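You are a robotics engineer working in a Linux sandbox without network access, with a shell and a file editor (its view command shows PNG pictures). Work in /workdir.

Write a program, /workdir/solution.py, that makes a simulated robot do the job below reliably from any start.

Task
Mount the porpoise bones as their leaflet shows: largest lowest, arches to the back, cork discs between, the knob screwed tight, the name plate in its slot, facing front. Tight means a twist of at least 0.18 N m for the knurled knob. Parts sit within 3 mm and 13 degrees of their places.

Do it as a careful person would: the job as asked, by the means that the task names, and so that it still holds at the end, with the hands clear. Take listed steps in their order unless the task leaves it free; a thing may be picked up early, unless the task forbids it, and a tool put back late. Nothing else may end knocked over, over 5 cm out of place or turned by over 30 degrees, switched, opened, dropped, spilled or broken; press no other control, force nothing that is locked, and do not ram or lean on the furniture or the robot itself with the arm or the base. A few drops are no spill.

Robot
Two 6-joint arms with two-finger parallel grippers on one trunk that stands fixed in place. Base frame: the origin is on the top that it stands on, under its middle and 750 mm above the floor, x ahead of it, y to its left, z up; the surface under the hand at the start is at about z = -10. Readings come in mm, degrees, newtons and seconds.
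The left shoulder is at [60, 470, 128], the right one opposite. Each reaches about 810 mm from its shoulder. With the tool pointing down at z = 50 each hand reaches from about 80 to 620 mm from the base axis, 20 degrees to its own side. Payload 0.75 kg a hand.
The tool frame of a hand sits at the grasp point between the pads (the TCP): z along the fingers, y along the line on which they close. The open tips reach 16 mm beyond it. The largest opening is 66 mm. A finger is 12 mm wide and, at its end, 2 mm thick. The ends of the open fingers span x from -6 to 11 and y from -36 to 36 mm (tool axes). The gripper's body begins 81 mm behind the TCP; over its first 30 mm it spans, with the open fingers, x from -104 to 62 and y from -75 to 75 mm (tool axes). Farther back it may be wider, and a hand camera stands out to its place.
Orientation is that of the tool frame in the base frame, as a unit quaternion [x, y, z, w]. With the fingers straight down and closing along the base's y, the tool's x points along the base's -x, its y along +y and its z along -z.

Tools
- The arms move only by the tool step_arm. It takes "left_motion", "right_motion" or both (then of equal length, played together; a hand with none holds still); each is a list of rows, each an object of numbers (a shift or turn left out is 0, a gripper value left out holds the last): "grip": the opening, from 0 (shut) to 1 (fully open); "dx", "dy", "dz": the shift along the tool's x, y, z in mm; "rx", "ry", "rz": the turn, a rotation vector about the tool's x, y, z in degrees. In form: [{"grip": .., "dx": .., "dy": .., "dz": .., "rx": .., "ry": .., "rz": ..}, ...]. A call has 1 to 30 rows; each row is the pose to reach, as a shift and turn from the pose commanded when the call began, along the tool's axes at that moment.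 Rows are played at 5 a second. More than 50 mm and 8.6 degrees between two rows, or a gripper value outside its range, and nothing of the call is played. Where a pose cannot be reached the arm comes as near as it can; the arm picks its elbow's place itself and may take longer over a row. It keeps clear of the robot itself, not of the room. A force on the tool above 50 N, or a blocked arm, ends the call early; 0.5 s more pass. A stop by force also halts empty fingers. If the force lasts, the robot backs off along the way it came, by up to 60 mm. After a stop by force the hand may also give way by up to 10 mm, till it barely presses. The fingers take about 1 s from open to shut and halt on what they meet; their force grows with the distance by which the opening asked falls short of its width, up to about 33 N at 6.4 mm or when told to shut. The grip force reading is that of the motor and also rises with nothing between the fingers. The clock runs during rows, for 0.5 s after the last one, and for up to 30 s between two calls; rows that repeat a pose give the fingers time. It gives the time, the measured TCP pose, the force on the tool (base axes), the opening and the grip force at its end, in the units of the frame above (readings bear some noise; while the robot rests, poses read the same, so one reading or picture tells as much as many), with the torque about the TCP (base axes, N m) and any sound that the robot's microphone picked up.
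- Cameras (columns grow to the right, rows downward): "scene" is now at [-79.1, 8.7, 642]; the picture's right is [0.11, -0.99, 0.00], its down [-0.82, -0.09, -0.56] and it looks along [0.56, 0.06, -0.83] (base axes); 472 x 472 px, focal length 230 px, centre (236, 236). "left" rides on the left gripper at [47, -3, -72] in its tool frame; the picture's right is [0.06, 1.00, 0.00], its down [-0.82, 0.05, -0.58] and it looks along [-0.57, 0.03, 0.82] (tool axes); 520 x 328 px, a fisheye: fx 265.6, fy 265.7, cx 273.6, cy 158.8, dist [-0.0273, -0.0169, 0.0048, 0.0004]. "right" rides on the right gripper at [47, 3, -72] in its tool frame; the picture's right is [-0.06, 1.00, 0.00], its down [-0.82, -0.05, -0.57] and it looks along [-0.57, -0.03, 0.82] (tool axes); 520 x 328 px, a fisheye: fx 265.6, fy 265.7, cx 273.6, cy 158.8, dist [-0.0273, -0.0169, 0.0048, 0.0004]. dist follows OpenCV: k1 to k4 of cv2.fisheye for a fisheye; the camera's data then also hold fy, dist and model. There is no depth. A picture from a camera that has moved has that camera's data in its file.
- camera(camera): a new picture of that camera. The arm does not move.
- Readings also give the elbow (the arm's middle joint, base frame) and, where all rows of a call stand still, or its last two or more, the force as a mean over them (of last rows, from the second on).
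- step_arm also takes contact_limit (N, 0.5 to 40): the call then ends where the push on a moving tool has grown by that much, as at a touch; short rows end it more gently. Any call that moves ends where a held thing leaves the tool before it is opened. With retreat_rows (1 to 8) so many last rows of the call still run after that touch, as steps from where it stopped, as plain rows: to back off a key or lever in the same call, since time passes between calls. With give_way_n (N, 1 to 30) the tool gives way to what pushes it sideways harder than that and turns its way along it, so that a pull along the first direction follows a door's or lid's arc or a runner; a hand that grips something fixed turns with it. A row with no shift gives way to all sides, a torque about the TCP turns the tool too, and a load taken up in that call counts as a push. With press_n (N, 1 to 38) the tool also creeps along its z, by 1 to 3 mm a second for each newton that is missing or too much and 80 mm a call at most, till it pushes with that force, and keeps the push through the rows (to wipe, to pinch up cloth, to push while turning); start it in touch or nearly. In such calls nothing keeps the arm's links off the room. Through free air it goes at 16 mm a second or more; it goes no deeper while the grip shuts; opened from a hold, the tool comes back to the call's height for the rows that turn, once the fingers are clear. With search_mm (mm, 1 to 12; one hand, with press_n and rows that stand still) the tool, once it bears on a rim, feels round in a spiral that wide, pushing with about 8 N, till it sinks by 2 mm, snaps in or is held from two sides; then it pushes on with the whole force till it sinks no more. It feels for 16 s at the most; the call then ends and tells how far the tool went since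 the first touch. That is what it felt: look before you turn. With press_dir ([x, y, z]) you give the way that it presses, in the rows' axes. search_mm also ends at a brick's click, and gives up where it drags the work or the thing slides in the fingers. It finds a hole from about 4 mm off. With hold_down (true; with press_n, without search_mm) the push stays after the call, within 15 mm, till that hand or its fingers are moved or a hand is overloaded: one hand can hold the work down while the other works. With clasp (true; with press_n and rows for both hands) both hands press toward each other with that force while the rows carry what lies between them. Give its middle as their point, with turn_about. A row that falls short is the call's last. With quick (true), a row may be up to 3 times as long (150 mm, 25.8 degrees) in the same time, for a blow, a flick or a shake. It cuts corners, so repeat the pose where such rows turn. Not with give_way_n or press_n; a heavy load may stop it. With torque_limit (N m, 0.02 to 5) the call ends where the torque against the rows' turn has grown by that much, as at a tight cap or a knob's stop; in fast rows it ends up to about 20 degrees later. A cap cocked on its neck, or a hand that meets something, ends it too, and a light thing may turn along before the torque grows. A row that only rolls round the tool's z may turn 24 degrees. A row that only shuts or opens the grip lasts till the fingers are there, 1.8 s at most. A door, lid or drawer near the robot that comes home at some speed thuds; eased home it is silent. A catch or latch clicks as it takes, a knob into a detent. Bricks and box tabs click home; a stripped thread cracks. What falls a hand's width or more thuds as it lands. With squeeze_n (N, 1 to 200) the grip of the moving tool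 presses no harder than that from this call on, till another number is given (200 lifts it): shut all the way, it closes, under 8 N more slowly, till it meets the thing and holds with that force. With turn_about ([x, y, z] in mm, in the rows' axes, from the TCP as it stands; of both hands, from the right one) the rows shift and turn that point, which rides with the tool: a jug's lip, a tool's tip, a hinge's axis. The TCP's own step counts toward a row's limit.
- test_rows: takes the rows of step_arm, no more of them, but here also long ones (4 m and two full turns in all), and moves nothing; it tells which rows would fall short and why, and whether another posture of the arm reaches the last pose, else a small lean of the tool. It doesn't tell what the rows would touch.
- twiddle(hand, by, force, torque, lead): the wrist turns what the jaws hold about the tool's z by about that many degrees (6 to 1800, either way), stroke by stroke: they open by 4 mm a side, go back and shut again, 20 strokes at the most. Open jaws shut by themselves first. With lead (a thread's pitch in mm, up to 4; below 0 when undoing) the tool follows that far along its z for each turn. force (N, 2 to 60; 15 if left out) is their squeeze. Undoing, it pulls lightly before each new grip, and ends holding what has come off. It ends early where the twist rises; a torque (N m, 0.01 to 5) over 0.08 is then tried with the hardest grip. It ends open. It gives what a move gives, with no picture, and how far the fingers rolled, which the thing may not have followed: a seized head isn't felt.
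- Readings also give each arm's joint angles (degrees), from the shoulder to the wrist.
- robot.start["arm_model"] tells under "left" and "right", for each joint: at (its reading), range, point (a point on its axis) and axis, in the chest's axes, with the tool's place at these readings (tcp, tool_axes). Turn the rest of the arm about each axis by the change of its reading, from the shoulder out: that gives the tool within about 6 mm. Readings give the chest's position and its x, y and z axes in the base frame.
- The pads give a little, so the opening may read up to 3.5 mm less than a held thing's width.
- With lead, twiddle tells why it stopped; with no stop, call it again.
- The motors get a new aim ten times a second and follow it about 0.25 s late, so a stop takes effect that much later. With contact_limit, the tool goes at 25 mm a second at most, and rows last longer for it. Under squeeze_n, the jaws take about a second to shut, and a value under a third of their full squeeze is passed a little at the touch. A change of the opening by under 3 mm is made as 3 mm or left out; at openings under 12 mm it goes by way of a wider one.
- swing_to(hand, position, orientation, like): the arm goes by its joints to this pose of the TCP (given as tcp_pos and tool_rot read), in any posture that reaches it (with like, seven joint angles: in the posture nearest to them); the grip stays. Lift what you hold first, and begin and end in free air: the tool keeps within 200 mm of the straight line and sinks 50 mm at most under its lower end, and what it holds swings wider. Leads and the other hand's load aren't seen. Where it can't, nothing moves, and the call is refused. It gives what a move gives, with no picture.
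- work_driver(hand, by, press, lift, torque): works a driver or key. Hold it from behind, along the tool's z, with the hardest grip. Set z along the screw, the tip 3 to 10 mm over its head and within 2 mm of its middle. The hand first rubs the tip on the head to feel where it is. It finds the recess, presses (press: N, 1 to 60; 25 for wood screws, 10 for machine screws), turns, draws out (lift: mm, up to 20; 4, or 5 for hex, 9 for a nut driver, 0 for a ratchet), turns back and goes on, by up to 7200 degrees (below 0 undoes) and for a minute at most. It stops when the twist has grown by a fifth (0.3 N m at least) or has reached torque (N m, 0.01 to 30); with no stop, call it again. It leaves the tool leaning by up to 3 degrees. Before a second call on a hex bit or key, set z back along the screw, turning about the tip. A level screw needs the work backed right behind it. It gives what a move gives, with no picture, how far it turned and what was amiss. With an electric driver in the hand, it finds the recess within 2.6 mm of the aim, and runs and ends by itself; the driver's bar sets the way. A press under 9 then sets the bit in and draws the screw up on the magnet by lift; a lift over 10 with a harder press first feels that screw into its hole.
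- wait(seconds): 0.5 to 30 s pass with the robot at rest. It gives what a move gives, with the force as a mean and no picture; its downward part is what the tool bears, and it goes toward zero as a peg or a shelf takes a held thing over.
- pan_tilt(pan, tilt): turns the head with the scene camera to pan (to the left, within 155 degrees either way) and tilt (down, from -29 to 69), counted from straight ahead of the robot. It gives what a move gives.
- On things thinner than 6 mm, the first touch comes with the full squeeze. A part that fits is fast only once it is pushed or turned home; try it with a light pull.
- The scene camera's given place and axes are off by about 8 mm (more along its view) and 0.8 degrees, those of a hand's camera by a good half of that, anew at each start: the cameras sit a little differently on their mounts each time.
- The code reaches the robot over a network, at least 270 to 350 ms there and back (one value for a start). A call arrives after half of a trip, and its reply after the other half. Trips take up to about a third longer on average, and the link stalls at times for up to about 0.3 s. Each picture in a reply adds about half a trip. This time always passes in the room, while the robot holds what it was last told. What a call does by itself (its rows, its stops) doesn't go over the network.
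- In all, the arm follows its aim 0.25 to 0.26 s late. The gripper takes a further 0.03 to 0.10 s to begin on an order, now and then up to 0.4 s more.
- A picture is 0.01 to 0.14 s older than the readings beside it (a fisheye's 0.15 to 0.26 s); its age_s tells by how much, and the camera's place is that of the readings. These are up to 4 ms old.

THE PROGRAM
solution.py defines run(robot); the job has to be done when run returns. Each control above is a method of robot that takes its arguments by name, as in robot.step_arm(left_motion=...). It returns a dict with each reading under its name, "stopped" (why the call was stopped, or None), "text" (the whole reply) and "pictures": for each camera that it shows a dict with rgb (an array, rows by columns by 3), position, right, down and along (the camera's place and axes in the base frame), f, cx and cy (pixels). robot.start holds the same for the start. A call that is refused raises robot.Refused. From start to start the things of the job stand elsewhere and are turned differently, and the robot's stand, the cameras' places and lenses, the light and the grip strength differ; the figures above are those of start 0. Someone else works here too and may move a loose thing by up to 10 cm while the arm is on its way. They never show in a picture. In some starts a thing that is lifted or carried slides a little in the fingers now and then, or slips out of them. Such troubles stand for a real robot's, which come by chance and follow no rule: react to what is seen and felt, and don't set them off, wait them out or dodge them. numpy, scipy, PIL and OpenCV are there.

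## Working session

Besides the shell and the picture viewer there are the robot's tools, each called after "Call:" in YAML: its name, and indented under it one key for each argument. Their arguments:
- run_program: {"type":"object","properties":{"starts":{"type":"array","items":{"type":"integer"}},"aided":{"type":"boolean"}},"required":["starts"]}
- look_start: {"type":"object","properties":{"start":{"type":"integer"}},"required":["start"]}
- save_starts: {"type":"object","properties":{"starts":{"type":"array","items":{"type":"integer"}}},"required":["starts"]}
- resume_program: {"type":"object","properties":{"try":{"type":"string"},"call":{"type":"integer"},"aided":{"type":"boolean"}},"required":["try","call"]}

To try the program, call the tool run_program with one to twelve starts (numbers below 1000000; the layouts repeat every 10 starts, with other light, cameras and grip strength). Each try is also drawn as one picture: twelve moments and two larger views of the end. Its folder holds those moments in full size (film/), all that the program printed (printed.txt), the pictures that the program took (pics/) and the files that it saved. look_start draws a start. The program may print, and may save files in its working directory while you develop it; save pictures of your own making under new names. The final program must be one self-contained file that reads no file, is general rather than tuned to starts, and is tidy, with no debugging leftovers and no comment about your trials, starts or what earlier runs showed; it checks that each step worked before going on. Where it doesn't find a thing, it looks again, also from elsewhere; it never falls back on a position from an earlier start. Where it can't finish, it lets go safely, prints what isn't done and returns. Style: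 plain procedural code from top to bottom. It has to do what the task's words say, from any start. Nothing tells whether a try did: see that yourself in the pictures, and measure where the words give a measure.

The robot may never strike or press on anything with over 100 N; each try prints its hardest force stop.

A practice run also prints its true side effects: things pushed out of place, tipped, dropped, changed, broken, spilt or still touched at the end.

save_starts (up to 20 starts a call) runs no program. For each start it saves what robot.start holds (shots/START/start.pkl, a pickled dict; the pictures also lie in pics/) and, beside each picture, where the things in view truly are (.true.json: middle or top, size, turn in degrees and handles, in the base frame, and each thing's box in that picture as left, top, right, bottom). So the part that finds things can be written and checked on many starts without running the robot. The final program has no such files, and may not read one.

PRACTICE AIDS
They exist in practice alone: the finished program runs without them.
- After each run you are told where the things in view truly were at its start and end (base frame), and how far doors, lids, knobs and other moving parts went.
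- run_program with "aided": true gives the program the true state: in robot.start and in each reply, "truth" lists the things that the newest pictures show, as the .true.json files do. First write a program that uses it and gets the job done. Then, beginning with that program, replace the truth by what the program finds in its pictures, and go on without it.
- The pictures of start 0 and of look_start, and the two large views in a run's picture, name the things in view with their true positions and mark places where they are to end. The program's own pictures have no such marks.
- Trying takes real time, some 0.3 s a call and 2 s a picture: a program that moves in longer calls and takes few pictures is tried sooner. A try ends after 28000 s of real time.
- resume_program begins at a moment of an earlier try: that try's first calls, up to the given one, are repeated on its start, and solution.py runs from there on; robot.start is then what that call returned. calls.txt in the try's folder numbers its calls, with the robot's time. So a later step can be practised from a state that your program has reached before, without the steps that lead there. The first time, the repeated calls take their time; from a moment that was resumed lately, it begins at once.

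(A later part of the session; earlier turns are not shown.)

View /workdir/v/m1.png

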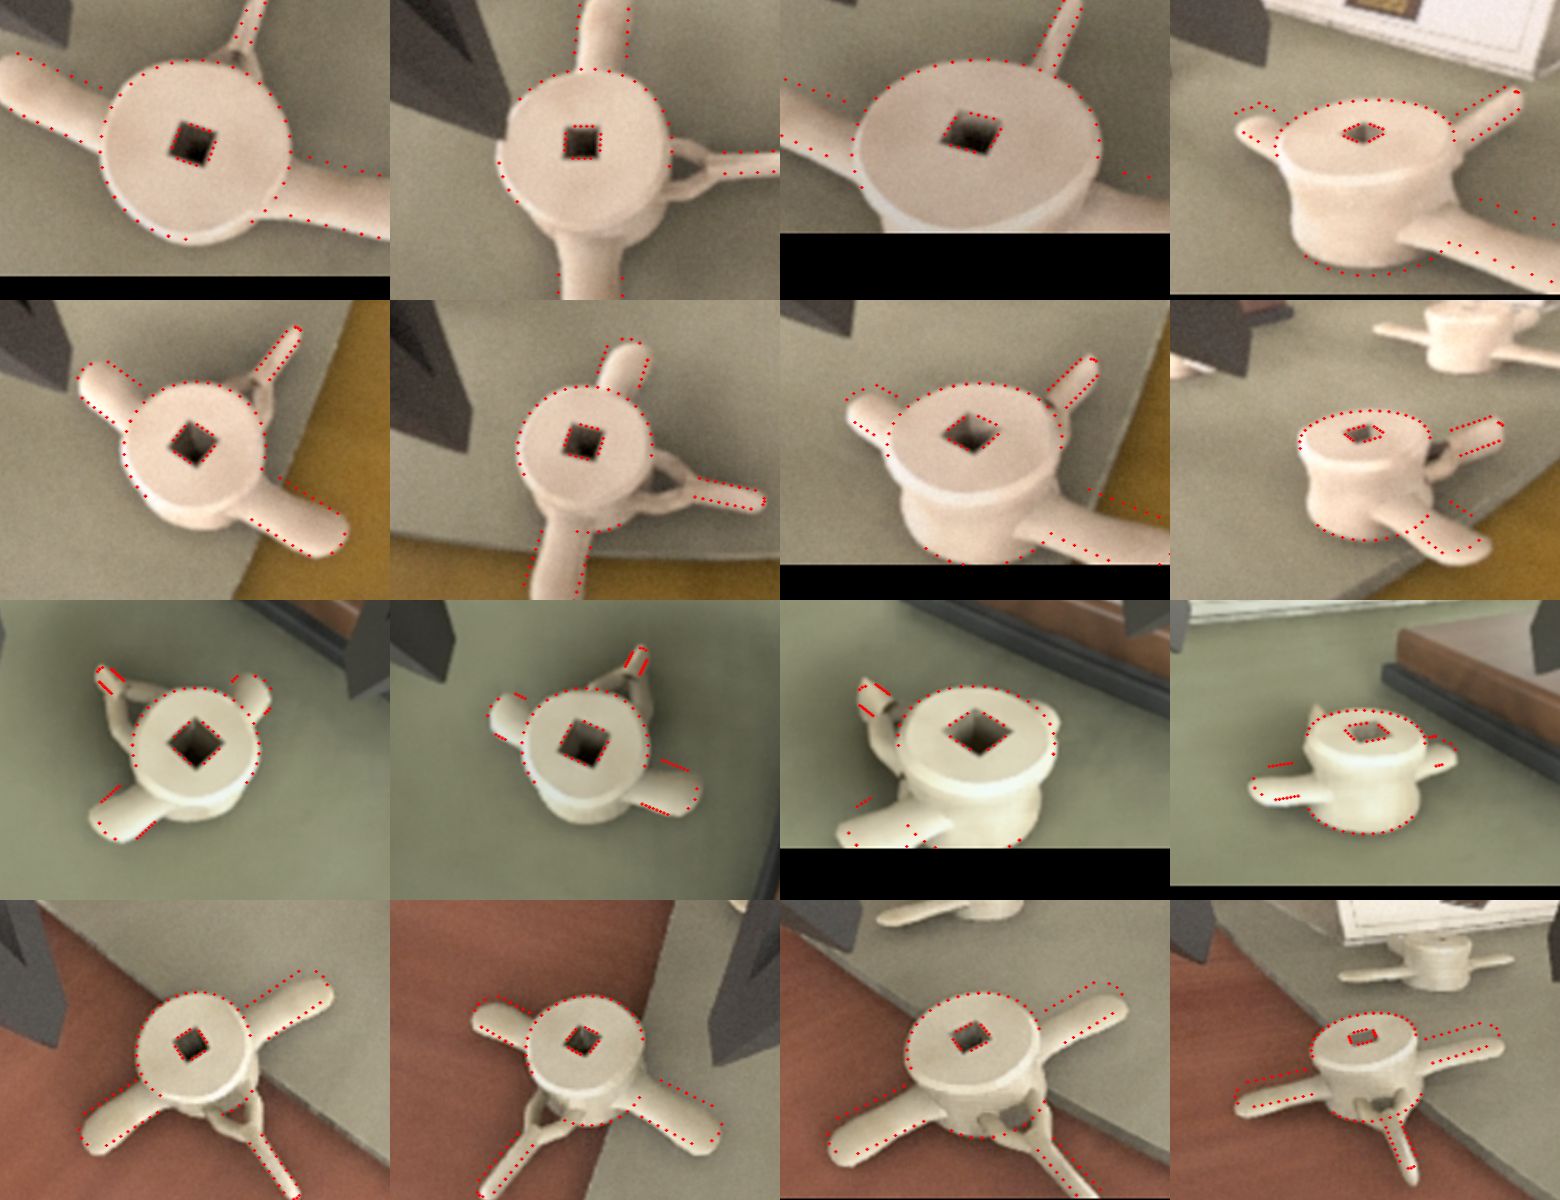

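```bash
cd /workdir && ls dev dev/parts runs && wc -l dev/parts/*.py && cat dev/parts/00_head.py dev/parts/10_geom.py dev/parts/20_kin.py
```

```text
dev:
_all.py
a3.py
ba.py
base.py
cal1.py
cal2.pkl
cal2.py
cal3.py
cal4.py
e1.py
e2.py
e3.py
e4.py
e5.py
fitm.py
lagfit.py
lib.py
mont.py
mos1.py
parts
plot.py
t1.py
t2.py
t3.py
t4.py
x1.py
x1full.py
x2.py

dev/parts:
00_head.py
10_geom.py
20_kin.py
30_clear.py
40_move.py
50_see.py
55_fit.py
57_shapes.py
60_calib.py

runs:
002_start1
003_start0
004_start0
005_start0
006_start0
008_start0
008_start13
009_start1
009_start14
009_start2
009_start25
009_start29
009_start8
010_start3
011_start10
011_start18
011_start3
   25 dev/parts/00_head.py
   69 dev/parts/10_geom.py
   82 dev/parts/20_kin.py
   82 dev/parts/30_clear.py
  169 dev/parts/40_move.py
   56 dev/parts/50_see.py
  114 dev/parts/55_fit.py
   93 dev/parts/57_shapes.py
   52 dev/parts/60_calib.py
  742 total
"""Mount the porpoise tail: six bones with cork discs between them, the knob, the name plate.

Lengths are in mm, angles in degrees, poses are 4 x 4 matrices in the base frame.
"""
import math

import cv2
import numpy as np
from scipy import ndimage
from scipy.spatial import cKDTree
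from scipy.spatial.transform import Rotation

HANDS = ("left", "right")
SIDE = {"left": 1, "right": -1}
JOINTS = [0, 1, 3, 4, 5, 6]
UP = np.array([0.0, 0.0, 1.0])
FULL_OPENING = 66.0

arms = {}    # per hand: joint model, calibration, last command and last readings
world = {}   # the robot and what is known of the things on the board


class Trouble(Exception):
    """A step did not work out; the message tells why."""


# ---------------------------------------------------------------- geometry

def unit(v):
    return v / np.linalg.norm(v, axis=-1, keepdims=True)


def wrap(angle, period=360.0):
    return (angle + period / 2) % period - period / 2


def flat(angle):
    """Level unit vectors with the given headings."""
    a = np.radians(angle)
    return np.stack([np.cos(a), np.sin(a), 0 * a], -1)


def heading(v):
    return math.degrees(math.atan2(v[1], v[0]))


def pose(shift=(0, 0, 0), turn=(0, 0, 0)):
    """Poses from shifts and rotation vectors."""
    shift, turn = np.broadcast_arrays(np.asarray(shift, float), np.radians(turn))
    angle = np.linalg.norm(turn, axis=-1)[..., None, None] / np.pi
    k = np.zeros(turn.shape[:-1] + (3, 3))
    k[..., [2, 0, 1], [1, 2, 0]] = turn
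    k[..., [1, 2, 0], [2, 0, 1]] = -turn
    out = np.zeros(turn.shape[:-1] + (4, 4))
    out[..., :3, :3] = np.eye(3) + np.sinc(angle) * k + 0.5 * np.sinc(angle / 2) ** 2 * k @ k
    out[..., :3, 3] = shift
    out[..., 3, 3] = 1
    return out


def frame(origin, axes):
    """Pose from an origin and three rounded axis vectors."""
    u, _, vt = np.linalg.svd(np.array(axes, float).T)
    out = pose(origin)
    out[:3, :3] = u @ vt
    return out


def inv(t):
    return np.linalg.inv(t)


def apply(t, points):
    return np.asarray(points, float) @ t[:3, :3].T + t[:3, 3]


def turn_of(t):
    return Rotation.from_matrix(t[..., :3, :3]).as_rotvec(degrees=True)


def gap(a, b):
    """Shift and turn, in base axes, that lead from the poses a to the poses b."""
    turn = turn_of(b[..., :3, :3] @ np.swapaxes(a[..., :3, :3], -1, -2))
    return np.concatenate([b[..., :3, 3] - a[..., :3, 3], turn], -1)


def tool_at(point, yaw, pitch):
    """Tool pose that points along the heading yaw, pitch degrees above straight down."""
    return pose(point, (0, 0, yaw)) @ pose(turn=(0, 180 - pitch, 0))


def raised(t, height):
    return pose(UP * height) @ t


# ---------------------------------------------------------------- arm model

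def links(hand, q):
    """Motions of the six links from the model's posture to the joint readings q."""
    arm = arms[hand]
    steps = pose(turn=arm["axis"] * (np.asarray(q) - arm["at"])[..., None])
    steps[..., :3, 3] = arm["point"] - (steps[..., :3, :3] @ arm["point"][..., None])[..., 0]
    for j in range(1, 6):
        steps[..., j, :, :] = steps[..., j - 1, :, :] @ steps[..., j, :, :]
    return steps


def read_pose(hand, q):
    """The tool pose that the robot reports at the joint readings q."""
    return links(hand, q)[..., 5, :, :] @ arms[hand]["tcp"]


def tool_pose(hand, q=None):
    """The calibrated tool pose at the joint readings q, by default the present ones."""
    arm = arms[hand]
    return read_pose(hand, (arm["q"] if q is None else q) + arm["offset"])


def joint_lines(hand, q):
    """A point on each joint's axis, and the axis."""
    arm, t = arms[hand], links(hand, q)
    axis = (t[..., :3, :3] @ arm["axis"][..., None])[..., 0]
    return (t[..., :3, :3] @ arm["point"][..., None])[..., 0] + t[..., :3, 3], axis


def solve(hand, goal, q):
    """Joint readings near q at which the robot reports the goal pose."""
    q = np.array(q, float)
    for _ in range(12):
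        t = read_pose(hand, q + np.vstack([np.zeros(6), np.eye(6) * 0.01]))
        error = gap(t[0], goal)
        if np.abs(error).max() < 0.003:
            break
        jac = gap(t[0], t[1:]) / 0.01
        q += np.linalg.solve(jac @ jac.T + 1e-5 * np.eye(6), jac @ error)
    return q


def posture(hand, goal):
    """Joint readings that truly put the tool at the goal; None if the arm cannot do it well."""
    arm = arms[hand]
    wrist = apply(goal, [0, 0, -199.8]) - arm["point"][1]
    upper, lower, crank = 305.8, 300.0, 11.3
    cos_bend = (wrist @ wrist - upper ** 2 - lower ** 2) / (2 * upper * lower)
    if abs(cos_bend) > 0.985:
        return None
    bend = math.acos(cos_bend)
    lean = (math.atan2(math.hypot(wrist[0], wrist[1]), wrist[2])
            - math.atan2(lower * math.sin(bend), upper + lower * cos_bend))
    q = np.array([-SIDE[hand] * heading(wrist), math.degrees(lean) - crank,
                  math.degrees(bend) + crank, 0, 0, 0])
    straight = read_pose(hand, q)
    axes = joint_lines(hand, q)[1] @ straight[:3, :3]
    r = (inv(straight) @ goal)[:3, :3]
    sign = np.sign(axes[4, 1])
    q[3] = heading(sign * r[:2, 2]) * np.sign(axes[3, 2])
    q[4] = math.degrees(math.acos(np.clip(r[2, 2], -1, 1)))
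    q[5] = heading(sign * r[2, :2] * [-1, 1]) * np.sign(axes[5, 2])
    if q[4] < 14 or abs(q[3]) > 100:
        return None
    q = solve(hand, goal, q) - arm["offset"]
    inside = (q > arm["range"][:, 0] + 3).all() and (q < arm["range"][:, 1] - 3).all()
    return q if inside else None


def lag(hand, q):
    """How far each joint rests off its command by weight, and the half width of its friction."""
    points, axes = joint_lines(hand, q)
    palm = (read_pose(hand, q) @ [-10, 0, -110, 1])[..., :3]
    load = 0
    for mass, place, last in ((0.6, points[..., 2, :], 1), (0.6, points[..., 4, :], 2), (0.7, palm, 5)):
        moment = np.cross(UP, place[..., None, :] - points) * axes
        load = load + mass * moment.sum(-1) * (np.arange(6) <= last) / 1000
    droop = load * [0, -1.4, -1.6, -6, -5, 0]
    return droop, np.abs(load) * 0.9 + [0.26, 0.11, 0.13, 0.13, 0.12, 0.2]
```

```bash
cd /workdir && cat dev/parts/30_clear.py dev/parts/40_move.py
```

```text
# ---------------------------------------------------------------- keeping clear of things

# The hand as tapered blocks in the tool frame. Each end: z, x from, x to, |y| from, |y| to.
# The first two blocks are a finger and move outward as the hand opens.
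HAND_BLOCKS = np.array([
    [[-45, -23, 33, 0, 24], [16, -3, 9, 0, 2.5]],
    [[-81, -25, 33, -6, 36], [-45, -23, 33, 0, 30]],
    [[-150, -27, 27, -1, 76], [-81, -27, 27, -1, 76]],
    [[-96, 20, 63, -1, 20], [-60, 30, 63, -1, 20]],
    [[-114, -106, -63, -1, 22], [-96, -104, -100, -1, 22]],
    [[-145, -112, -20, -1, 22], [-114, -106, -63, -1, 22]],
    [[-230, -35, 35, -1, 40], [-125, -35, 35, -1, 40]]], float)


def hand_blocks(opening):
    blocks = HAND_BLOCKS.copy()
    blocks[:2, :, 3:] += opening / 2
    return blocks


def block_corners(blocks):
    return np.array([[end[x], side * end[y], end[0]] for side in (1, -1)
                     for end in blocks.reshape(-1, 5) for x in (1, 2) for y in (3, 4)])


def ring(radius, z, count=24):
    return flat(np.arange(count) * 360 / count) * radius + UP * z


def grid(xs, ys, zs):
    return np.stack(np.meshgrid(xs, ys, zs, indexing="ij"), -1).reshape(-1, 3).astype(float)


def robot_points():
    """The camera mast and the feet of the two arms."""
    mast = [ring(56 if z <= 70 else 42 if z <= 140 else 28, z, 20) for z in range(-10, 400, 20)]
    feet = [ring(65, z, 20) + arms[hand]["point"][0] * [1, 1, 0] for hand in HANDS for z in range(20, 160, 20)]
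    plates = grid(np.arange(0, 161, 10), [-400, -370, 370, 400], [10])
    return np.vstack(mast + feet + [plates])


def obstacles(*but):
    """Points on everything that stands around, but for the things named."""
    return np.vstack([world["fixed points"]] + [
        apply(thing["pose"], thing["points"]) for thing in world["things"]
        if thing["pose"] is not None and not any(thing is other for other in but)])


def room(tool, opening, points):
    """The distance between the hand and the nearest of the points, 60 mm at the most."""
    p = apply(inv(tool), points)
    p[:, 1] = np.abs(p[:, 1])
    p = p[(p[:, 2] < 76) & (p[:, 2] > -290) & (p[:, 1] < 136) & (np.abs(p[:, 0] + 25) < 150)]
    if not len(p):
        return 60.0
    rear, front = hand_blocks(opening).transpose(1, 0, 2)[:, :, None, :]
    share = np.clip((p[:, 2] - rear[..., 0]) / (front[..., 0] - rear[..., 0]), 0, 1)
    cut = rear + share[..., None] * (front - rear)
    square = (cut[..., 0] - p[:, 2]) ** 2
    for k in (0, 1):
        square += (np.clip(p[:, k], cut[..., 2 * k + 1], cut[..., 2 * k + 2]) - p[:, k]) ** 2
    return min(60.0, math.sqrt(square.min()))


def path_room(hand, path, points):
    """For each posture of a path, the room left round the hand, the forearm and what is held."""
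    arm, out = arms[hand], []
    corners = block_corners(hand_blocks(arm["width"]))
    held = arm["held"]
    tree = cKDTree(points) if held else None
    for tool, joints in zip(tool_pose(hand, path), joint_lines(hand, path + arm["offset"])[0]):
        forearm = joints[4] - joints[2]
        along = np.clip((points - joints[2]) @ forearm / (forearm @ forearm), 0.3, 1)
        free = min(room(tool, arm["width"], points), apply(tool, corners)[:, 2].min() - world["floor"],
                   np.linalg.norm(points - joints[2] - along[:, None] * forearm, axis=1).min() - 40)
        if held:
            carried = apply(tool @ held["in hand"], held["points"])
            free = min(free, tree.query(carried)[0].min(), carried[:, 2].min() - world["floor"])
        out.append(free)
    return np.array(out)


# ---------------------------------------------------------------- moving

def note(reply):
    """Keep the readings of a reply."""
    for hand in HANDS:
        arm = arms[hand]
        told = pose(reply[hand + "_tcp_pos"], Rotation.from_quat(reply[hand + "_tool_rot"]).as_rotvec(degrees=True))
        arm["q"] = solve(hand, told, np.array(reply[hand + "_joint angles"])[JOINTS])
        arm["width"] = reply[hand + "_gripper_width"]
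    return reply


def begin(robot):
    start = robot.start
    chest = np.array(start["chest position"])
    for hand in HANDS:
        model, picture = start["arm_model"][hand], start["pictures"][hand]
        tcp = frame(chest + model["tcp"], model["tool_axes"])
        mount = inv(tcp) @ told_camera(picture)
        arms[hand] = {"at": np.array(model["at"])[JOINTS], "range": np.array(model["range"])[JOINTS],
                      "axis": unit(np.array(model["axis"])[JOINTS]), "tcp": tcp,
                      "point": np.array(model["point"])[JOINTS] + chest, "told mount": mount,
                      "mount": mount, "offset": np.zeros(6), "trim": np.zeros(6), "held": None}
    note(start)
    for hand in HANDS:
        arms[hand]["aim"] = arms[hand]["q"] + lag(hand, arms[hand]["q"])[0]
    world.update({"robot": robot, "things": [], "floor": 0.0, "fixed points": robot_points()})


def rest_here(hand):
    """Command the arm to where it stands, so that its command is known again."""
    arm = arms[hand]
    arm["aim"] = arm["q"] + lag(hand, arm["q"])[0]
    arm["trim"] = np.zeros(6)
    t = read_pose(hand, arm["aim"])
    try:
        note(world["robot"].swing_to(hand=hand, position=t[:3, 3].tolist(),
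                                     orientation=Rotation.from_matrix(t[:3, :3]).as_quat().tolist(),
                                     like=np.insert(arm["aim"], 2, 0).tolist()))
    except world["robot"].Refused:
        arm["aim"] = arm["q"].copy()


def play(hand, aims, grip=None, **options):
    """Command the joint postures, one row each. Raises Trouble if the robot stops short."""
    arm = arms[hand]
    for first in range(0, len(aims), 30):
        part = aims[first:first + 30]
        steps = inv(read_pose(hand, arm["aim"])) @ read_pose(hand, part)
        rows = [dict(zip(("dx", "dy", "dz", "rx", "ry", "rz"), row.tolist()))
                for row in np.hstack([steps[:, :3, 3], turn_of(steps)]).round(5)]
        if grip is not None:
            rows = [dict(row, grip=grip) for row in rows]
        reply = note(world["robot"].step_arm(**{hand + "_motion": rows}, **options))
        arm["aim"] = part[-1]
        if reply["stopped"] or "out of reach" in reply["text"]:
            rest_here(hand)
            raise Trouble(f"the {hand} arm stopped: {reply['stopped'] or 'out of reach'}")
    return reply


def set_opening(hand, width, squeeze=8):
    """Open or shut the fingers; returns the opening reached."""
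    grip = float(np.clip(width / FULL_OPENING, 0, 1))
    play(hand, np.tile(arms[hand]["aim"], (3, 1)), grip, squeeze_n=squeeze)
    return arms[hand]["width"]


def spaced(hand, corners, step):
    """Postures along straight joint moves through the corners, about step mm apart at the tool."""
    path = [corners[0][None]]
    for a, b in zip(corners, corners[1:]):
        tools = read_pose(hand, np.linspace(a, b, 9))
        moves = gap(tools[:-1], tools[1:])
        longest = max(np.linalg.norm(moves[:, :3], axis=1).max(), 5 * np.linalg.norm(moves[:, 3:], axis=1).max())
        path.append(np.linspace(a, b, 2 + int(8 * longest / step))[1:])
    return np.vstack(path)


def follow(hand, corners, step):
    """Move through the postures, leading each joint by its droop and its friction."""
    arm = arms[hand]
    path = spaced(hand, [arm["q"]] + list(corners), step)
    if len(path) > 3:
        path = np.insert(path, [1, -1], [0.6 * path[0] + 0.4 * path[1], 0.4 * path[-2] + 0.6 * path[-1]], axis=0)
    way = np.diff(path, axis=0)
    way[-1] = path[-1] - path[max(-4, -len(path))]
    droop, friction = lag(hand, path[1:])
    play(hand, path[1:] + droop + arm["trim"] + friction * np.clip(way / 0.06, -1, 1))


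def settle(hand, goal, tolerance=0.8, tries=7):
    """In free air, aim again and again until the tool is at the goal."""
    arm, q = arms[hand], posture(hand, goal)
    if q is None:
        raise Trouble(f"the {hand} hand cannot reach its place")
    for attempt in range(tries):
        error = gap(tool_pose(hand), goal)
        if np.linalg.norm(error[:3]) < tolerance * (1 + attempt / 6) and np.linalg.norm(error[3:]) < 0.8:
            break
        follow(hand, [q], 12)
        arm["trim"] = np.clip(arm["trim"] + 0.35 * (q - arm["q"]), -0.5, 0.5)


def slide(hand, goal, step=10):
    """Move the tool in a straight line; returns the shift by which it falls short."""
    start = tool_pose(hand)
    move = gap(start, goal)
    corners = []
    for share in np.linspace(0, 1, 2 + int(max(np.linalg.norm(move[:3]) / 15, np.linalg.norm(move[3:]) / 6)))[1:]:
        t = pose(turn=move[3:] * share) @ start
        t[:3, 3] = start[:3, 3] + move[:3] * share
        corners.append(posture(hand, t))
    if any(q is None for q in corners):
        raise Trouble(f"the {hand} hand cannot reach its place")
    follow(hand, corners, step)
    return goal[:3, 3] - tool_pose(hand)[:3, 3]


def home(hand):
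    return tool_at((170, 400 * SIDE[hand], 270), -30 * SIDE[hand], 20)


def detour(hand, q, height, back):
    """A posture like q with the tool at least that high and drawn back toward the shoulder."""
    t = tool_pose(hand, q)
    t[2, 3] = max(t[2, 3], height)
    inward = unit((arms[hand]["point"][0] - t[:3, 3]) * [1, 1, 0])
    for extra in (0, 25, 50, 100):
        found = posture(hand, pose(inward * (back + extra)) @ t)
        if found is not None:
            return found
    return q


def travel(hand, goal, step=32):
    """Move to the goal by the first of several ways that keeps well clear of everything."""
    arm, end = arms[hand], posture(hand, goal)
    if end is None:
        raise Trouble(f"the {hand} hand cannot reach its place")
    start, points = arm["q"], obstacles()
    ways = [[]]
    for back in (0, 70, 140):
        for height in (80, 140, 210, 280):
            a, b = detour(hand, start, height, back), detour(hand, end, height, back)
            first, last = detour(hand, start, 80, 0), detour(hand, end, 80, 0)
            ways += [[a], [b], [a, b], [first, a, b, last]]
    ways += [[detour(hand, start, height, back), posture(hand, home(hand)), detour(hand, end, height, back)]
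             for height in (140, 280) for back in (0, 70)]
    at_ends = path_room(hand, np.array([start, end]), points)
    best, best_way = -np.inf, None
    for way in ways:
        path = spaced(hand, [start] + way + [end], 14)
        steps = np.arange(len(path))
        wanted = np.minimum(20, np.minimum(at_ends[0] - 3 + steps, at_ends[1] - 3 + steps[::-1]))
        spare = (path_room(hand, path, points) - np.maximum(wanted, 1))[1:].min()
        if spare > best:
            best, best_way = spare, way
        if best >= 0:
            break
    if best < -10:
        raise Trouble(f"the {hand} hand has no free way")
    arm["trim"] *= 0.5
    follow(hand, best_way + [end], step)
    if np.linalg.norm(gap(tool_pose(hand), goal)[:3]) > 20:
        rest_here(hand)
        raise Trouble(f"the {hand} hand did not get to its place")
```

```bash
cd /workdir && cat dev/parts/50_see.py dev/parts/55_fit.py dev/parts/57_shapes.py dev/parts/60_calib.py
```

```text
# ---------------------------------------------------------------- pictures

def told_camera(picture):
    return frame(picture["position"], [picture["right"], picture["down"], picture["along"]])


def look(hand):
    """A picture of the hand's camera, with the joint readings and the opening at that moment."""
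    arm = arms[hand]
    picture = world["robot"].camera(camera=hand)["pictures"][hand]
    q = solve(hand, told_camera(picture) @ inv(arm["told mount"]), arm["q"])
    return {"hand": hand, "q": q, "width": arm["width"], "rgb": np.ascontiguousarray(picture["rgb"]),
            "focus": np.array([picture["f"], picture["fy"]]), "centre": np.array([picture["cx"], picture["cy"]]),
            "lens": np.append(picture["dist"][::-1], 1)}


def camera_of(view):
    return tool_pose(view["hand"], view["q"]) @ arms[view["hand"]]["mount"]


def pixels(view, points):
    """Where points, given in the camera's axes, lie in the picture."""
    radius = np.hypot(points[..., :1], points[..., 1:2]) + 1e-9
    angle = np.minimum(np.arctan2(radius, points[..., 2:]), 1.45)
    return points[..., :2] / radius * angle * np.polyval(view["lens"], angle ** 2) * view["focus"] + view["centre"]


def rays(view, uv):
    """Directions of pixels in the camera's axes."""
    xy = (uv - view["centre"]) / view["focus"]
    angle = radius = np.linalg.norm(xy, axis=-1, keepdims=True) + 1e-9
    for _ in range(8):
        angle = radius / np.polyval(view["lens"], angle ** 2)
    return np.concatenate([xy / radius * np.sin(angle), np.cos(angle)], -1)


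def sample(image, uv, blend=cv2.INTER_LINEAR):
    return cv2.remap(image, uv.astype(np.float32), None, blend)


def clear_part(view):
    """Mask of the pixels that show the room, not the fingers or the lens's rim."""
    if "clear" not in view:
        mask = np.zeros(view["rgb"].shape[:2], np.uint8)
        cv2.circle(mask, tuple(int(v) for v in view["centre"]), 268, 1, -1)
        corners = np.array([[9, 0, 16.5], [9, 2.5, 16.5], [-2.5, 0, 16.5], [-22, 1, -45], [-24, 1, -81],
                            [20, 24, -22], [24, 40, -45], [30, 0, -45], [30, 0, -70]]) + [0, view["width"] / 2, 0]
        share = np.linspace(0, 1, 8)[:, None, None, None]
        points = (corners * share + corners[:, None] * (1 - share)).reshape(-1, 3)
        for side in (1, -1):
            uv = pixels(view, apply(inv(arms[view["hand"]]["mount"]), points * [1, side, 1]))
            cv2.fillConvexPoly(mask, cv2.convexHull(uv.round().astype(np.int32)), 0)
        view["clear"] = mask
    return view["clear"]


# ---------------------------------------------------------------- fitting outlines to pictures

PALE = np.array([0.0, 0.35, 0.65])    # colour weights that make bone stand out,
WARM = np.array([1.0, -0.2, -0.8])    # brass, cork and wood,
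LIGHT = np.array([0.5, 0.5, 0.0])     # and any face against a dark hole


def curve(points, contrast, seen=True, bulge=0.0):
    """Edge pieces along a line of points. The side that contrast favours lies to the left as
    seen from the camera; a rounded edge shows bulge mm to the right of its line."""
    count = len(points) - 1
    return np.column_stack([points[:-1], points[1:], np.broadcast_to(contrast, (count, 3)),
                            np.broadcast_to(seen, count), np.broadcast_to(bulge, count)])


def line(a, b, count, contrast, seen=True, bulge=0.0):
    return curve(np.linspace(a, b, count + 1), contrast, seen, bulge)


def colours(view):
    if "smooth" not in view:
        view["smooth"] = cv2.GaussianBlur(view["rgb"], (0, 0), 0.7)
    return view["smooth"]


def edge_places(shape, placed, sizes, view, camera):
    """The shape's edge pieces, with their middles, left normals and lengths in the picture."""
    t = inv(camera) @ placed
    edges = shape(sizes, inv(t)[:3, 3])
    ends = apply(t, edges[:, :6].reshape(-1, 2, 3))
    middle = ends.mean(1)
    across = np.cross(middle, ends[:, 1] - ends[:, 0])
    across *= edges[:, 10:] / (np.linalg.norm(across, axis=1, keepdims=True) + 1e-9)
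    uv = pixels(view, ends + across[:, None])
    along = uv[:, 1] - uv[:, 0]
    length = np.linalg.norm(along, axis=1) + 1e-9
    return edges, uv.mean(1), along[:, ::-1] * [1, -1] / length[:, None], length


def edge_strength(view, edges, middle, left, length, offsets):
    """How plainly each piece's edge shows at each offset along its normal, from 0 to 1."""
    steps = np.arange(offsets[0] - 1, offsets[-1] + 1.1, 0.5)
    uv = middle[:, None] + left[:, None] * steps[:, None]
    aside = (left[:, ::-1] * [1, -1] * np.clip(length / 3, 0.6, 3)[:, None])[:, None]
    rgb = sum(sample(colours(view), uv + k * aside).astype(float) for k in (-1, 0, 1)) / 3
    level = np.einsum("nkc,nc->nk", rgb, edges[:, 6:9])
    rise = np.maximum(level[:, 4:] - level[:, :-4], 0)
    clear = sample(clear_part(view), uv, cv2.INTER_NEAREST)
    return rise / (rise + 14) * np.minimum(clear[:, 4:], clear[:, :-4])


def best_shift(jac, strength, offsets, spread):
    """Search the unknowns at random, in ever narrower rounds, for where most edges show."""
    rng, rows = np.random.default_rng(0), np.arange(len(jac))
    mean, root = np.zeros(len(spread)), np.diag(spread)
    for blur in (5, 4, 3, 2, 1.5):
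        soft = ndimage.gaussian_filter1d(strength, blur, axis=1, mode="constant")
        tries = mean + rng.standard_normal((1200, len(spread))) @ root.T
        columns = np.clip(np.round(2 * (tries @ jac.T - offsets[0])), 0, len(offsets) - 1).astype(int)
        score = soft[rows, columns].mean(1) - 0.002 * ((tries / spread) ** 2).sum(1)
        elite = tries[np.argsort(-score)[:30]]
        mean = elite[:6].mean(0)
        root = np.linalg.cholesky(np.atleast_2d(np.cov(elite.T)) + np.diag((0.03 * spread) ** 2))
    return mean


def fit(shape, placed, sizes, spread, views, cameras=None, search=8):
    """Fit a shape's pose and sizes to the pictures, starting from a guess with the given spread
    (shifts, turns, sizes). Returns the pose, the sizes and the share of edges found."""
    cameras = [camera_of(view) for view in views] if cameras is None else cameras
    spread = np.pad(np.array(spread, float), (0, 6 + len(sizes) - len(spread)))
    free = np.flatnonzero(spread)
    slack = np.concatenate([spread[free], np.full(2 * len(views), 0.5 if len(views) > 1 else 0.01)])
    x, share = np.zeros(len(slack)), 0.0

    def state(values):
        full = np.zeros(len(spread))
        full[free] = values[:len(free)]
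        return placed @ pose(full[:3], full[3:6]), sizes + full[6:]

    for turn, width in enumerate((search, min(search, 5), 3, 2, 2)):
        offsets, parts = np.arange(-width, width + 0.1, 0.5), []
        for k, (view, camera) in enumerate(zip(views, cameras)):
            edges, middle, left, length = edge_places(shape, *state(x), view, camera)
            own = slice(len(free) + 2 * k, len(free) + 2 * k + 2)
            jac = np.zeros((len(edges), len(x)))
            for n, nudge in enumerate(np.eye(len(x))[:len(free)] * 0.01):
                jac[:, n] = ((edge_places(shape, *state(x + nudge), view, camera)[1] - middle) * left).sum(1) / 0.01
            jac[:, own], middle = left, middle + x[own]
            near = middle[:, None] + left[:, None] * [[-1.5], [1.5]]
            keep = (edges[:, 9] > 0) & (length > 0.5) & sample(clear_part(view), near, cv2.INTER_NEAREST).all(1)
            if keep.any():
                strength = edge_strength(view, edges[keep], middle[keep], left[keep], length[keep], offsets)
                parts.append((jac[keep], strength, edges[keep, 9] * np.minimum(length[keep] / 4, 1)))
        if sum(len(part[0]) for part in parts) < 12:
            return placed, sizes, 0.0
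        jac, strength, worth = (np.concatenate(column) for column in zip(*parts))
        if turn == 0:
            x[:len(free)] = best_shift(jac[:, :len(free)], strength * worth[:, None], offsets, spread[free])
            continue
        rows = np.arange(len(jac))
        peak = (strength * np.exp(-0.5 * (offsets / width) ** 2))[:, 1:-1].argmax(1) + 1
        before, top, after = (strength[rows, peak + k] for k in (-1, 0, 1))
        miss = offsets[peak] + np.clip(0.25 * (after - before) / np.maximum(2 * top - before - after, 1e-3), -0.5, 0.5)
        step = np.zeros(len(x))
        for scale in (width / 2, width / 3, width / 3):
            weight = 4 * worth * top ** 2 / (1 + ((miss - jac @ step) / scale) ** 2) ** 2
            step = np.linalg.solve((jac.T * weight) @ jac + np.diag(slack ** -2.0),
                                   jac.T @ (weight * miss) - x / slack ** 2)
        x += step
        share = np.average((np.abs(miss - jac @ step) < 1) & (top > 0.3), weights=worth)
    return *state(x), share


# ---------------------------------------------------------------- the shapes of the things
# A part's origin is the middle of its top face; x points to its back and z up.

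def rim(radius, z, eye, contrast, low, high, round_off=0.0, count=36):
    """A level circle; seen where the wall below it faces the eye by between low and high."""
    angles = np.linspace(0, 360, count + 1)
    points = flat(angles) * (radius - round_off) + UP * z
    facing = (flat(angles[1:] - 180 / count) * unit(eye - (points[1:] + points[:-1]) / 2)).sum(1)
    return curve(points, contrast, (facing > low) & (facing < high), round_off)


def tube(points, radius, contrast, seen=True):
    """Both sides of a round bar."""
    radius, seen = (np.broadcast_to(v, len(points) - 1) for v in (radius, seen))
    return np.vstack([curve(points, contrast, seen, radius), curve(points[::-1], contrast, seen[::-1], radius[::-1])])


def oblong(x0, x1, y0, y1, z, counts, contrast, seen=(1, 1, 1, 1), inset=0.12):
    """A level rectangle without its corners: front, right, back and left side."""
    corners = np.array([[x0, y1, z], [x0, y0, z], [x1, y0, z], [x1, y1, z], [x0, y1, z]], float)
    return np.vstack([line(a + inset * (b - a), b + inset * (a - b), counts[k % 2], contrast, seen[k])
                      for k, (a, b) in enumerate(zip(corners, corners[1:]))])


def bone_sizes(rank, scale):
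    """Body radius, height, hole width, half span of the wings, length of the spine."""
    return scale * np.array([19.9 - 1.45 * rank, 24 - rank, 8.3, 60 - 7 * rank, 65 - 7.1 * rank])


def bone_edges(sizes, eye):
    radius, height, hole, span, spine = sizes
    parts = [oblong(-hole / 2, hole / 2, -hole / 2, hole / 2, 0, (4, 4), -LIGHT, (2, 2, 2, 2), 0.16),
             rim(radius, -1.5, eye, PALE, -1, 0.1, 1.5), rim(radius, 1.5 - height, eye, PALE, 0.25, 1, 1.5)]
    limbs = ((90, radius + 2, span - 4, 0.28 * height, 2.8, 1.2), (-90, radius + 2, span - 4, 0.28 * height, 2.8, 1.2),
             (0, radius + 12, spine - 2, 2.0, 0.2 * height, 0))
    for angle, first, last, wide, thick, sweep in limbs:
        out, side = flat(angle), flat(angle + 90)
        points = out * np.linspace(first, last, 9)[:, None] + [sweep, 0, -height / 2]
        middle = (points[1:] + points[:-1]) / 2
        sight = eye - middle
        slant = np.arctan2(sight[:, 2], np.abs(sight @ side))
        level = sight[:, :2] / np.maximum(sight[:, 2:], 1e-3)
        past = np.clip(-(middle[:, :2] * level).sum(1) / (level ** 2 + 1e-9).sum(1), -height / 2, height / 2)
        seen = np.linalg.norm(middle[:, :2] + past[:, None] * level, axis=1) > radius + 2
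        parts.append(tube(points, np.hypot(wide * np.sin(slant), thick * np.cos(slant)), PALE, 0.3 * seen))
        tip = out * (last + (4 if angle else 2) - wide) + flat(angle + np.linspace(-40, 40, 4)) * (wide - 1.5)
        parts.append(curve(tip + [sweep, 0, -height / 2], PALE, 0.3 * seen[-1], 1.5))
    return np.vstack(parts)


def disc_edges(sizes, eye):
    radius, height, hole = sizes
    return np.vstack([rim(radius, -0.5, eye, WARM, -1, 0.05, 0.5, 28), rim(radius, 0.5 - height, eye, WARM, 0.05, 1, 0.5, 28),
                      rim(hole, 0, eye, -LIGHT, -0.05, 1, 0, 18)])


def knob_edges(sizes, eye):
    radius, height, body, neck = sizes
    return np.vstack([rim(radius, -2.5, eye, WARM, -1, 0.0, 2.5, 28), rim(radius, 1 - body, eye, WARM, 0.0, 0.45, 1, 28),
                      tube(np.linspace(-3, 1 - body, 5)[:, None] * UP, radius, WARM, math.hypot(*eye[:2]) > 0.4 * eye[2]),
                      rim(neck, -height, eye, WARM, (radius - neck) / math.hypot(radius - neck, height - body), 1, 0, 20)])


def plate_edges(sizes, eye):
    length, thick, height, shown = sizes
    x, y = thick / 2, length / 2
    facing = (eye[0] < -x, eye[1] < -y, eye[0] > x, eye[1] > y)
    parts = [oblong(-x, x, -y, y, 0, (14, 2), WARM, [not f for f in facing], 0.04),
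             oblong(-x, x, -y, y, -height, (14, 2), WARM, [f and shown > height - 1 for f in facing], 0.04)]
    for k, corner in enumerate(([-x, -y, 0], [x, -y, 0], [x, y, 0], [-x, y, 0])):
        ends = [corner - UP, corner - UP * (shown - 1)]
        parts.append(line(*ends[::-1 if facing[k] else 1], 6, WARM, facing[k] != facing[(k + 1) % 4]))
    return np.vstack(parts)


def stand_edges(sizes, eye):
    """The stand's origin is on the rod's axis, level with the top of the wooden block."""
    top, side, stud, front, back, half, block, near, far, wide, rise, slot_x, slot_w, slot_l, collar = sizes
    facing = (eye[0] < front, eye[1] < -half, eye[0] > back, eye[1] > half)
    parts = [oblong(front, back, -half, half, -1, (14, 14), WARM, [not f for f in facing]),
             oblong(front, back, -half, half, -block, (14, 14), WARM, facing)]
    facing = (eye[0] < near, eye[1] < -wide, eye[0] > far, eye[1] > wide)
    parts += [oblong(near, far, -wide, wide, rise, (12, 3), LIGHT, [not f for f in facing]),
              oblong(near, far, -wide, wide, 0, (12, 3), LIGHT, facing),
              oblong(slot_x - slot_w, slot_x + slot_w, -slot_l, slot_l, rise, (12, 2), -LIGHT),
              rim(collar, 0.5, eye, LIGHT, 0, 1, 0, 20)]
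    outline = side / 2 * np.abs(unit(eye[:2])).sum()
    parts += [tube(np.linspace(15, top - 17, 36)[:, None] * UP, outline, WARM),
              tube(np.linspace(top - 10, top - 1.5, 5)[:, None] * UP, stud, WARM),
              rim(stud, top - 1, eye, WARM, -1, -0.2, 1, 6)]
    return np.vstack(parts)


# ---------------------------------------------------------------- calibration

def matched_rays(views):
    """For features seen in two pictures: the pictures' numbers and the two rays."""
    sift, spots = cv2.SIFT_create(1000, contrastThreshold=0.015), []
    for view in views:
        keys, marks = sift.detectAndCompute(cv2.cvtColor(view["rgb"], cv2.COLOR_RGB2GRAY), None)
        uv = np.array([key.pt for key in keys]) - 0.25
        spots.append((uv, rays(view, uv), np.sqrt(marks / marks.sum(1, keepdims=True)), camera_of(view)[:3, 2]))
    found = []
    for i, (uv_a, rays_a, marks_a, along_a) in enumerate(spots):
        for j, (uv_b, rays_b, marks_b, along_b) in enumerate(spots[:i]):
            if along_a @ along_b < 0.3:
                continue
            likeness = marks_a @ marks_b.T
            best, top = likeness.argmax(1), np.partition(likeness, -2, axis=1)[:, -2:]
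            good = (1 - top[:, 1] < 0.55 * (1 - top[:, 0])) & (likeness.argmax(0)[best] == np.arange(len(best)))
            good &= np.linalg.norm(uv_a - uv_b[best], axis=1) > 3
            if good.sum() >= 8:
                found.append(np.hstack([np.tile([i, j], (good.sum(), 1)), rays_a[good], rays_b[best[good]]]))
    if not found:
        raise Trouble("the pictures have nothing in common")
    return np.vstack(found)


def calibrate(views, matches, prior, spread, x, scales):
    """Fit each arm's joint offsets and camera mount so that the matched rays meet."""
    pair = matches[:, :2].astype(int)
    readings = np.array([view["q"] for view in views])
    owner = np.array([view["hand"] for view in views])

    def misses(values):
        cameras = np.zeros((len(views), 4, 4))
        for hand, v in zip(HANDS, values.reshape(2, 12)):
            arm = arms[hand]
            arm["offset"], arm["mount"] = v[:6].copy(), pose(v[6:9]) @ arm["told mount"] @ pose(turn=v[9:])
            cameras[owner == hand] = tool_pose(hand, readings[owner == hand]) @ arm["mount"]
        a = np.einsum("nij,nj->ni", cameras[pair[:, 0], :3, :3], matches[:, 2:5])
        b = np.einsum("nij,nj->ni", cameras[pair[:, 1], :3, :3], matches[:, 5:8])
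        base = cameras[pair[:, 1], :3, 3] - cameras[pair[:, 0], :3, 3]
        across_a, across_b = np.cross(base, a), np.cross(base, b)
        return 265 * (across_a * b).sum(1) / np.sqrt((across_a ** 2 + across_b ** 2).sum(1) + 1e-6)

    for scale in scales:
        miss = misses(x)
        jac = np.array([misses(x + nudge) - miss for nudge in np.eye(24) * 1e-3]) / 1e-3
        weight = 0.05 / (scale * (1 + (miss / scale) ** 2)) ** 2
        x = x - np.linalg.solve((jac * weight) @ jac.T + np.diag(spread ** -2.0),
                                jac @ (weight * miss) + (x - prior) / spread ** 2)
    return x, (np.abs(misses(x)) < 0.7).mean()
```

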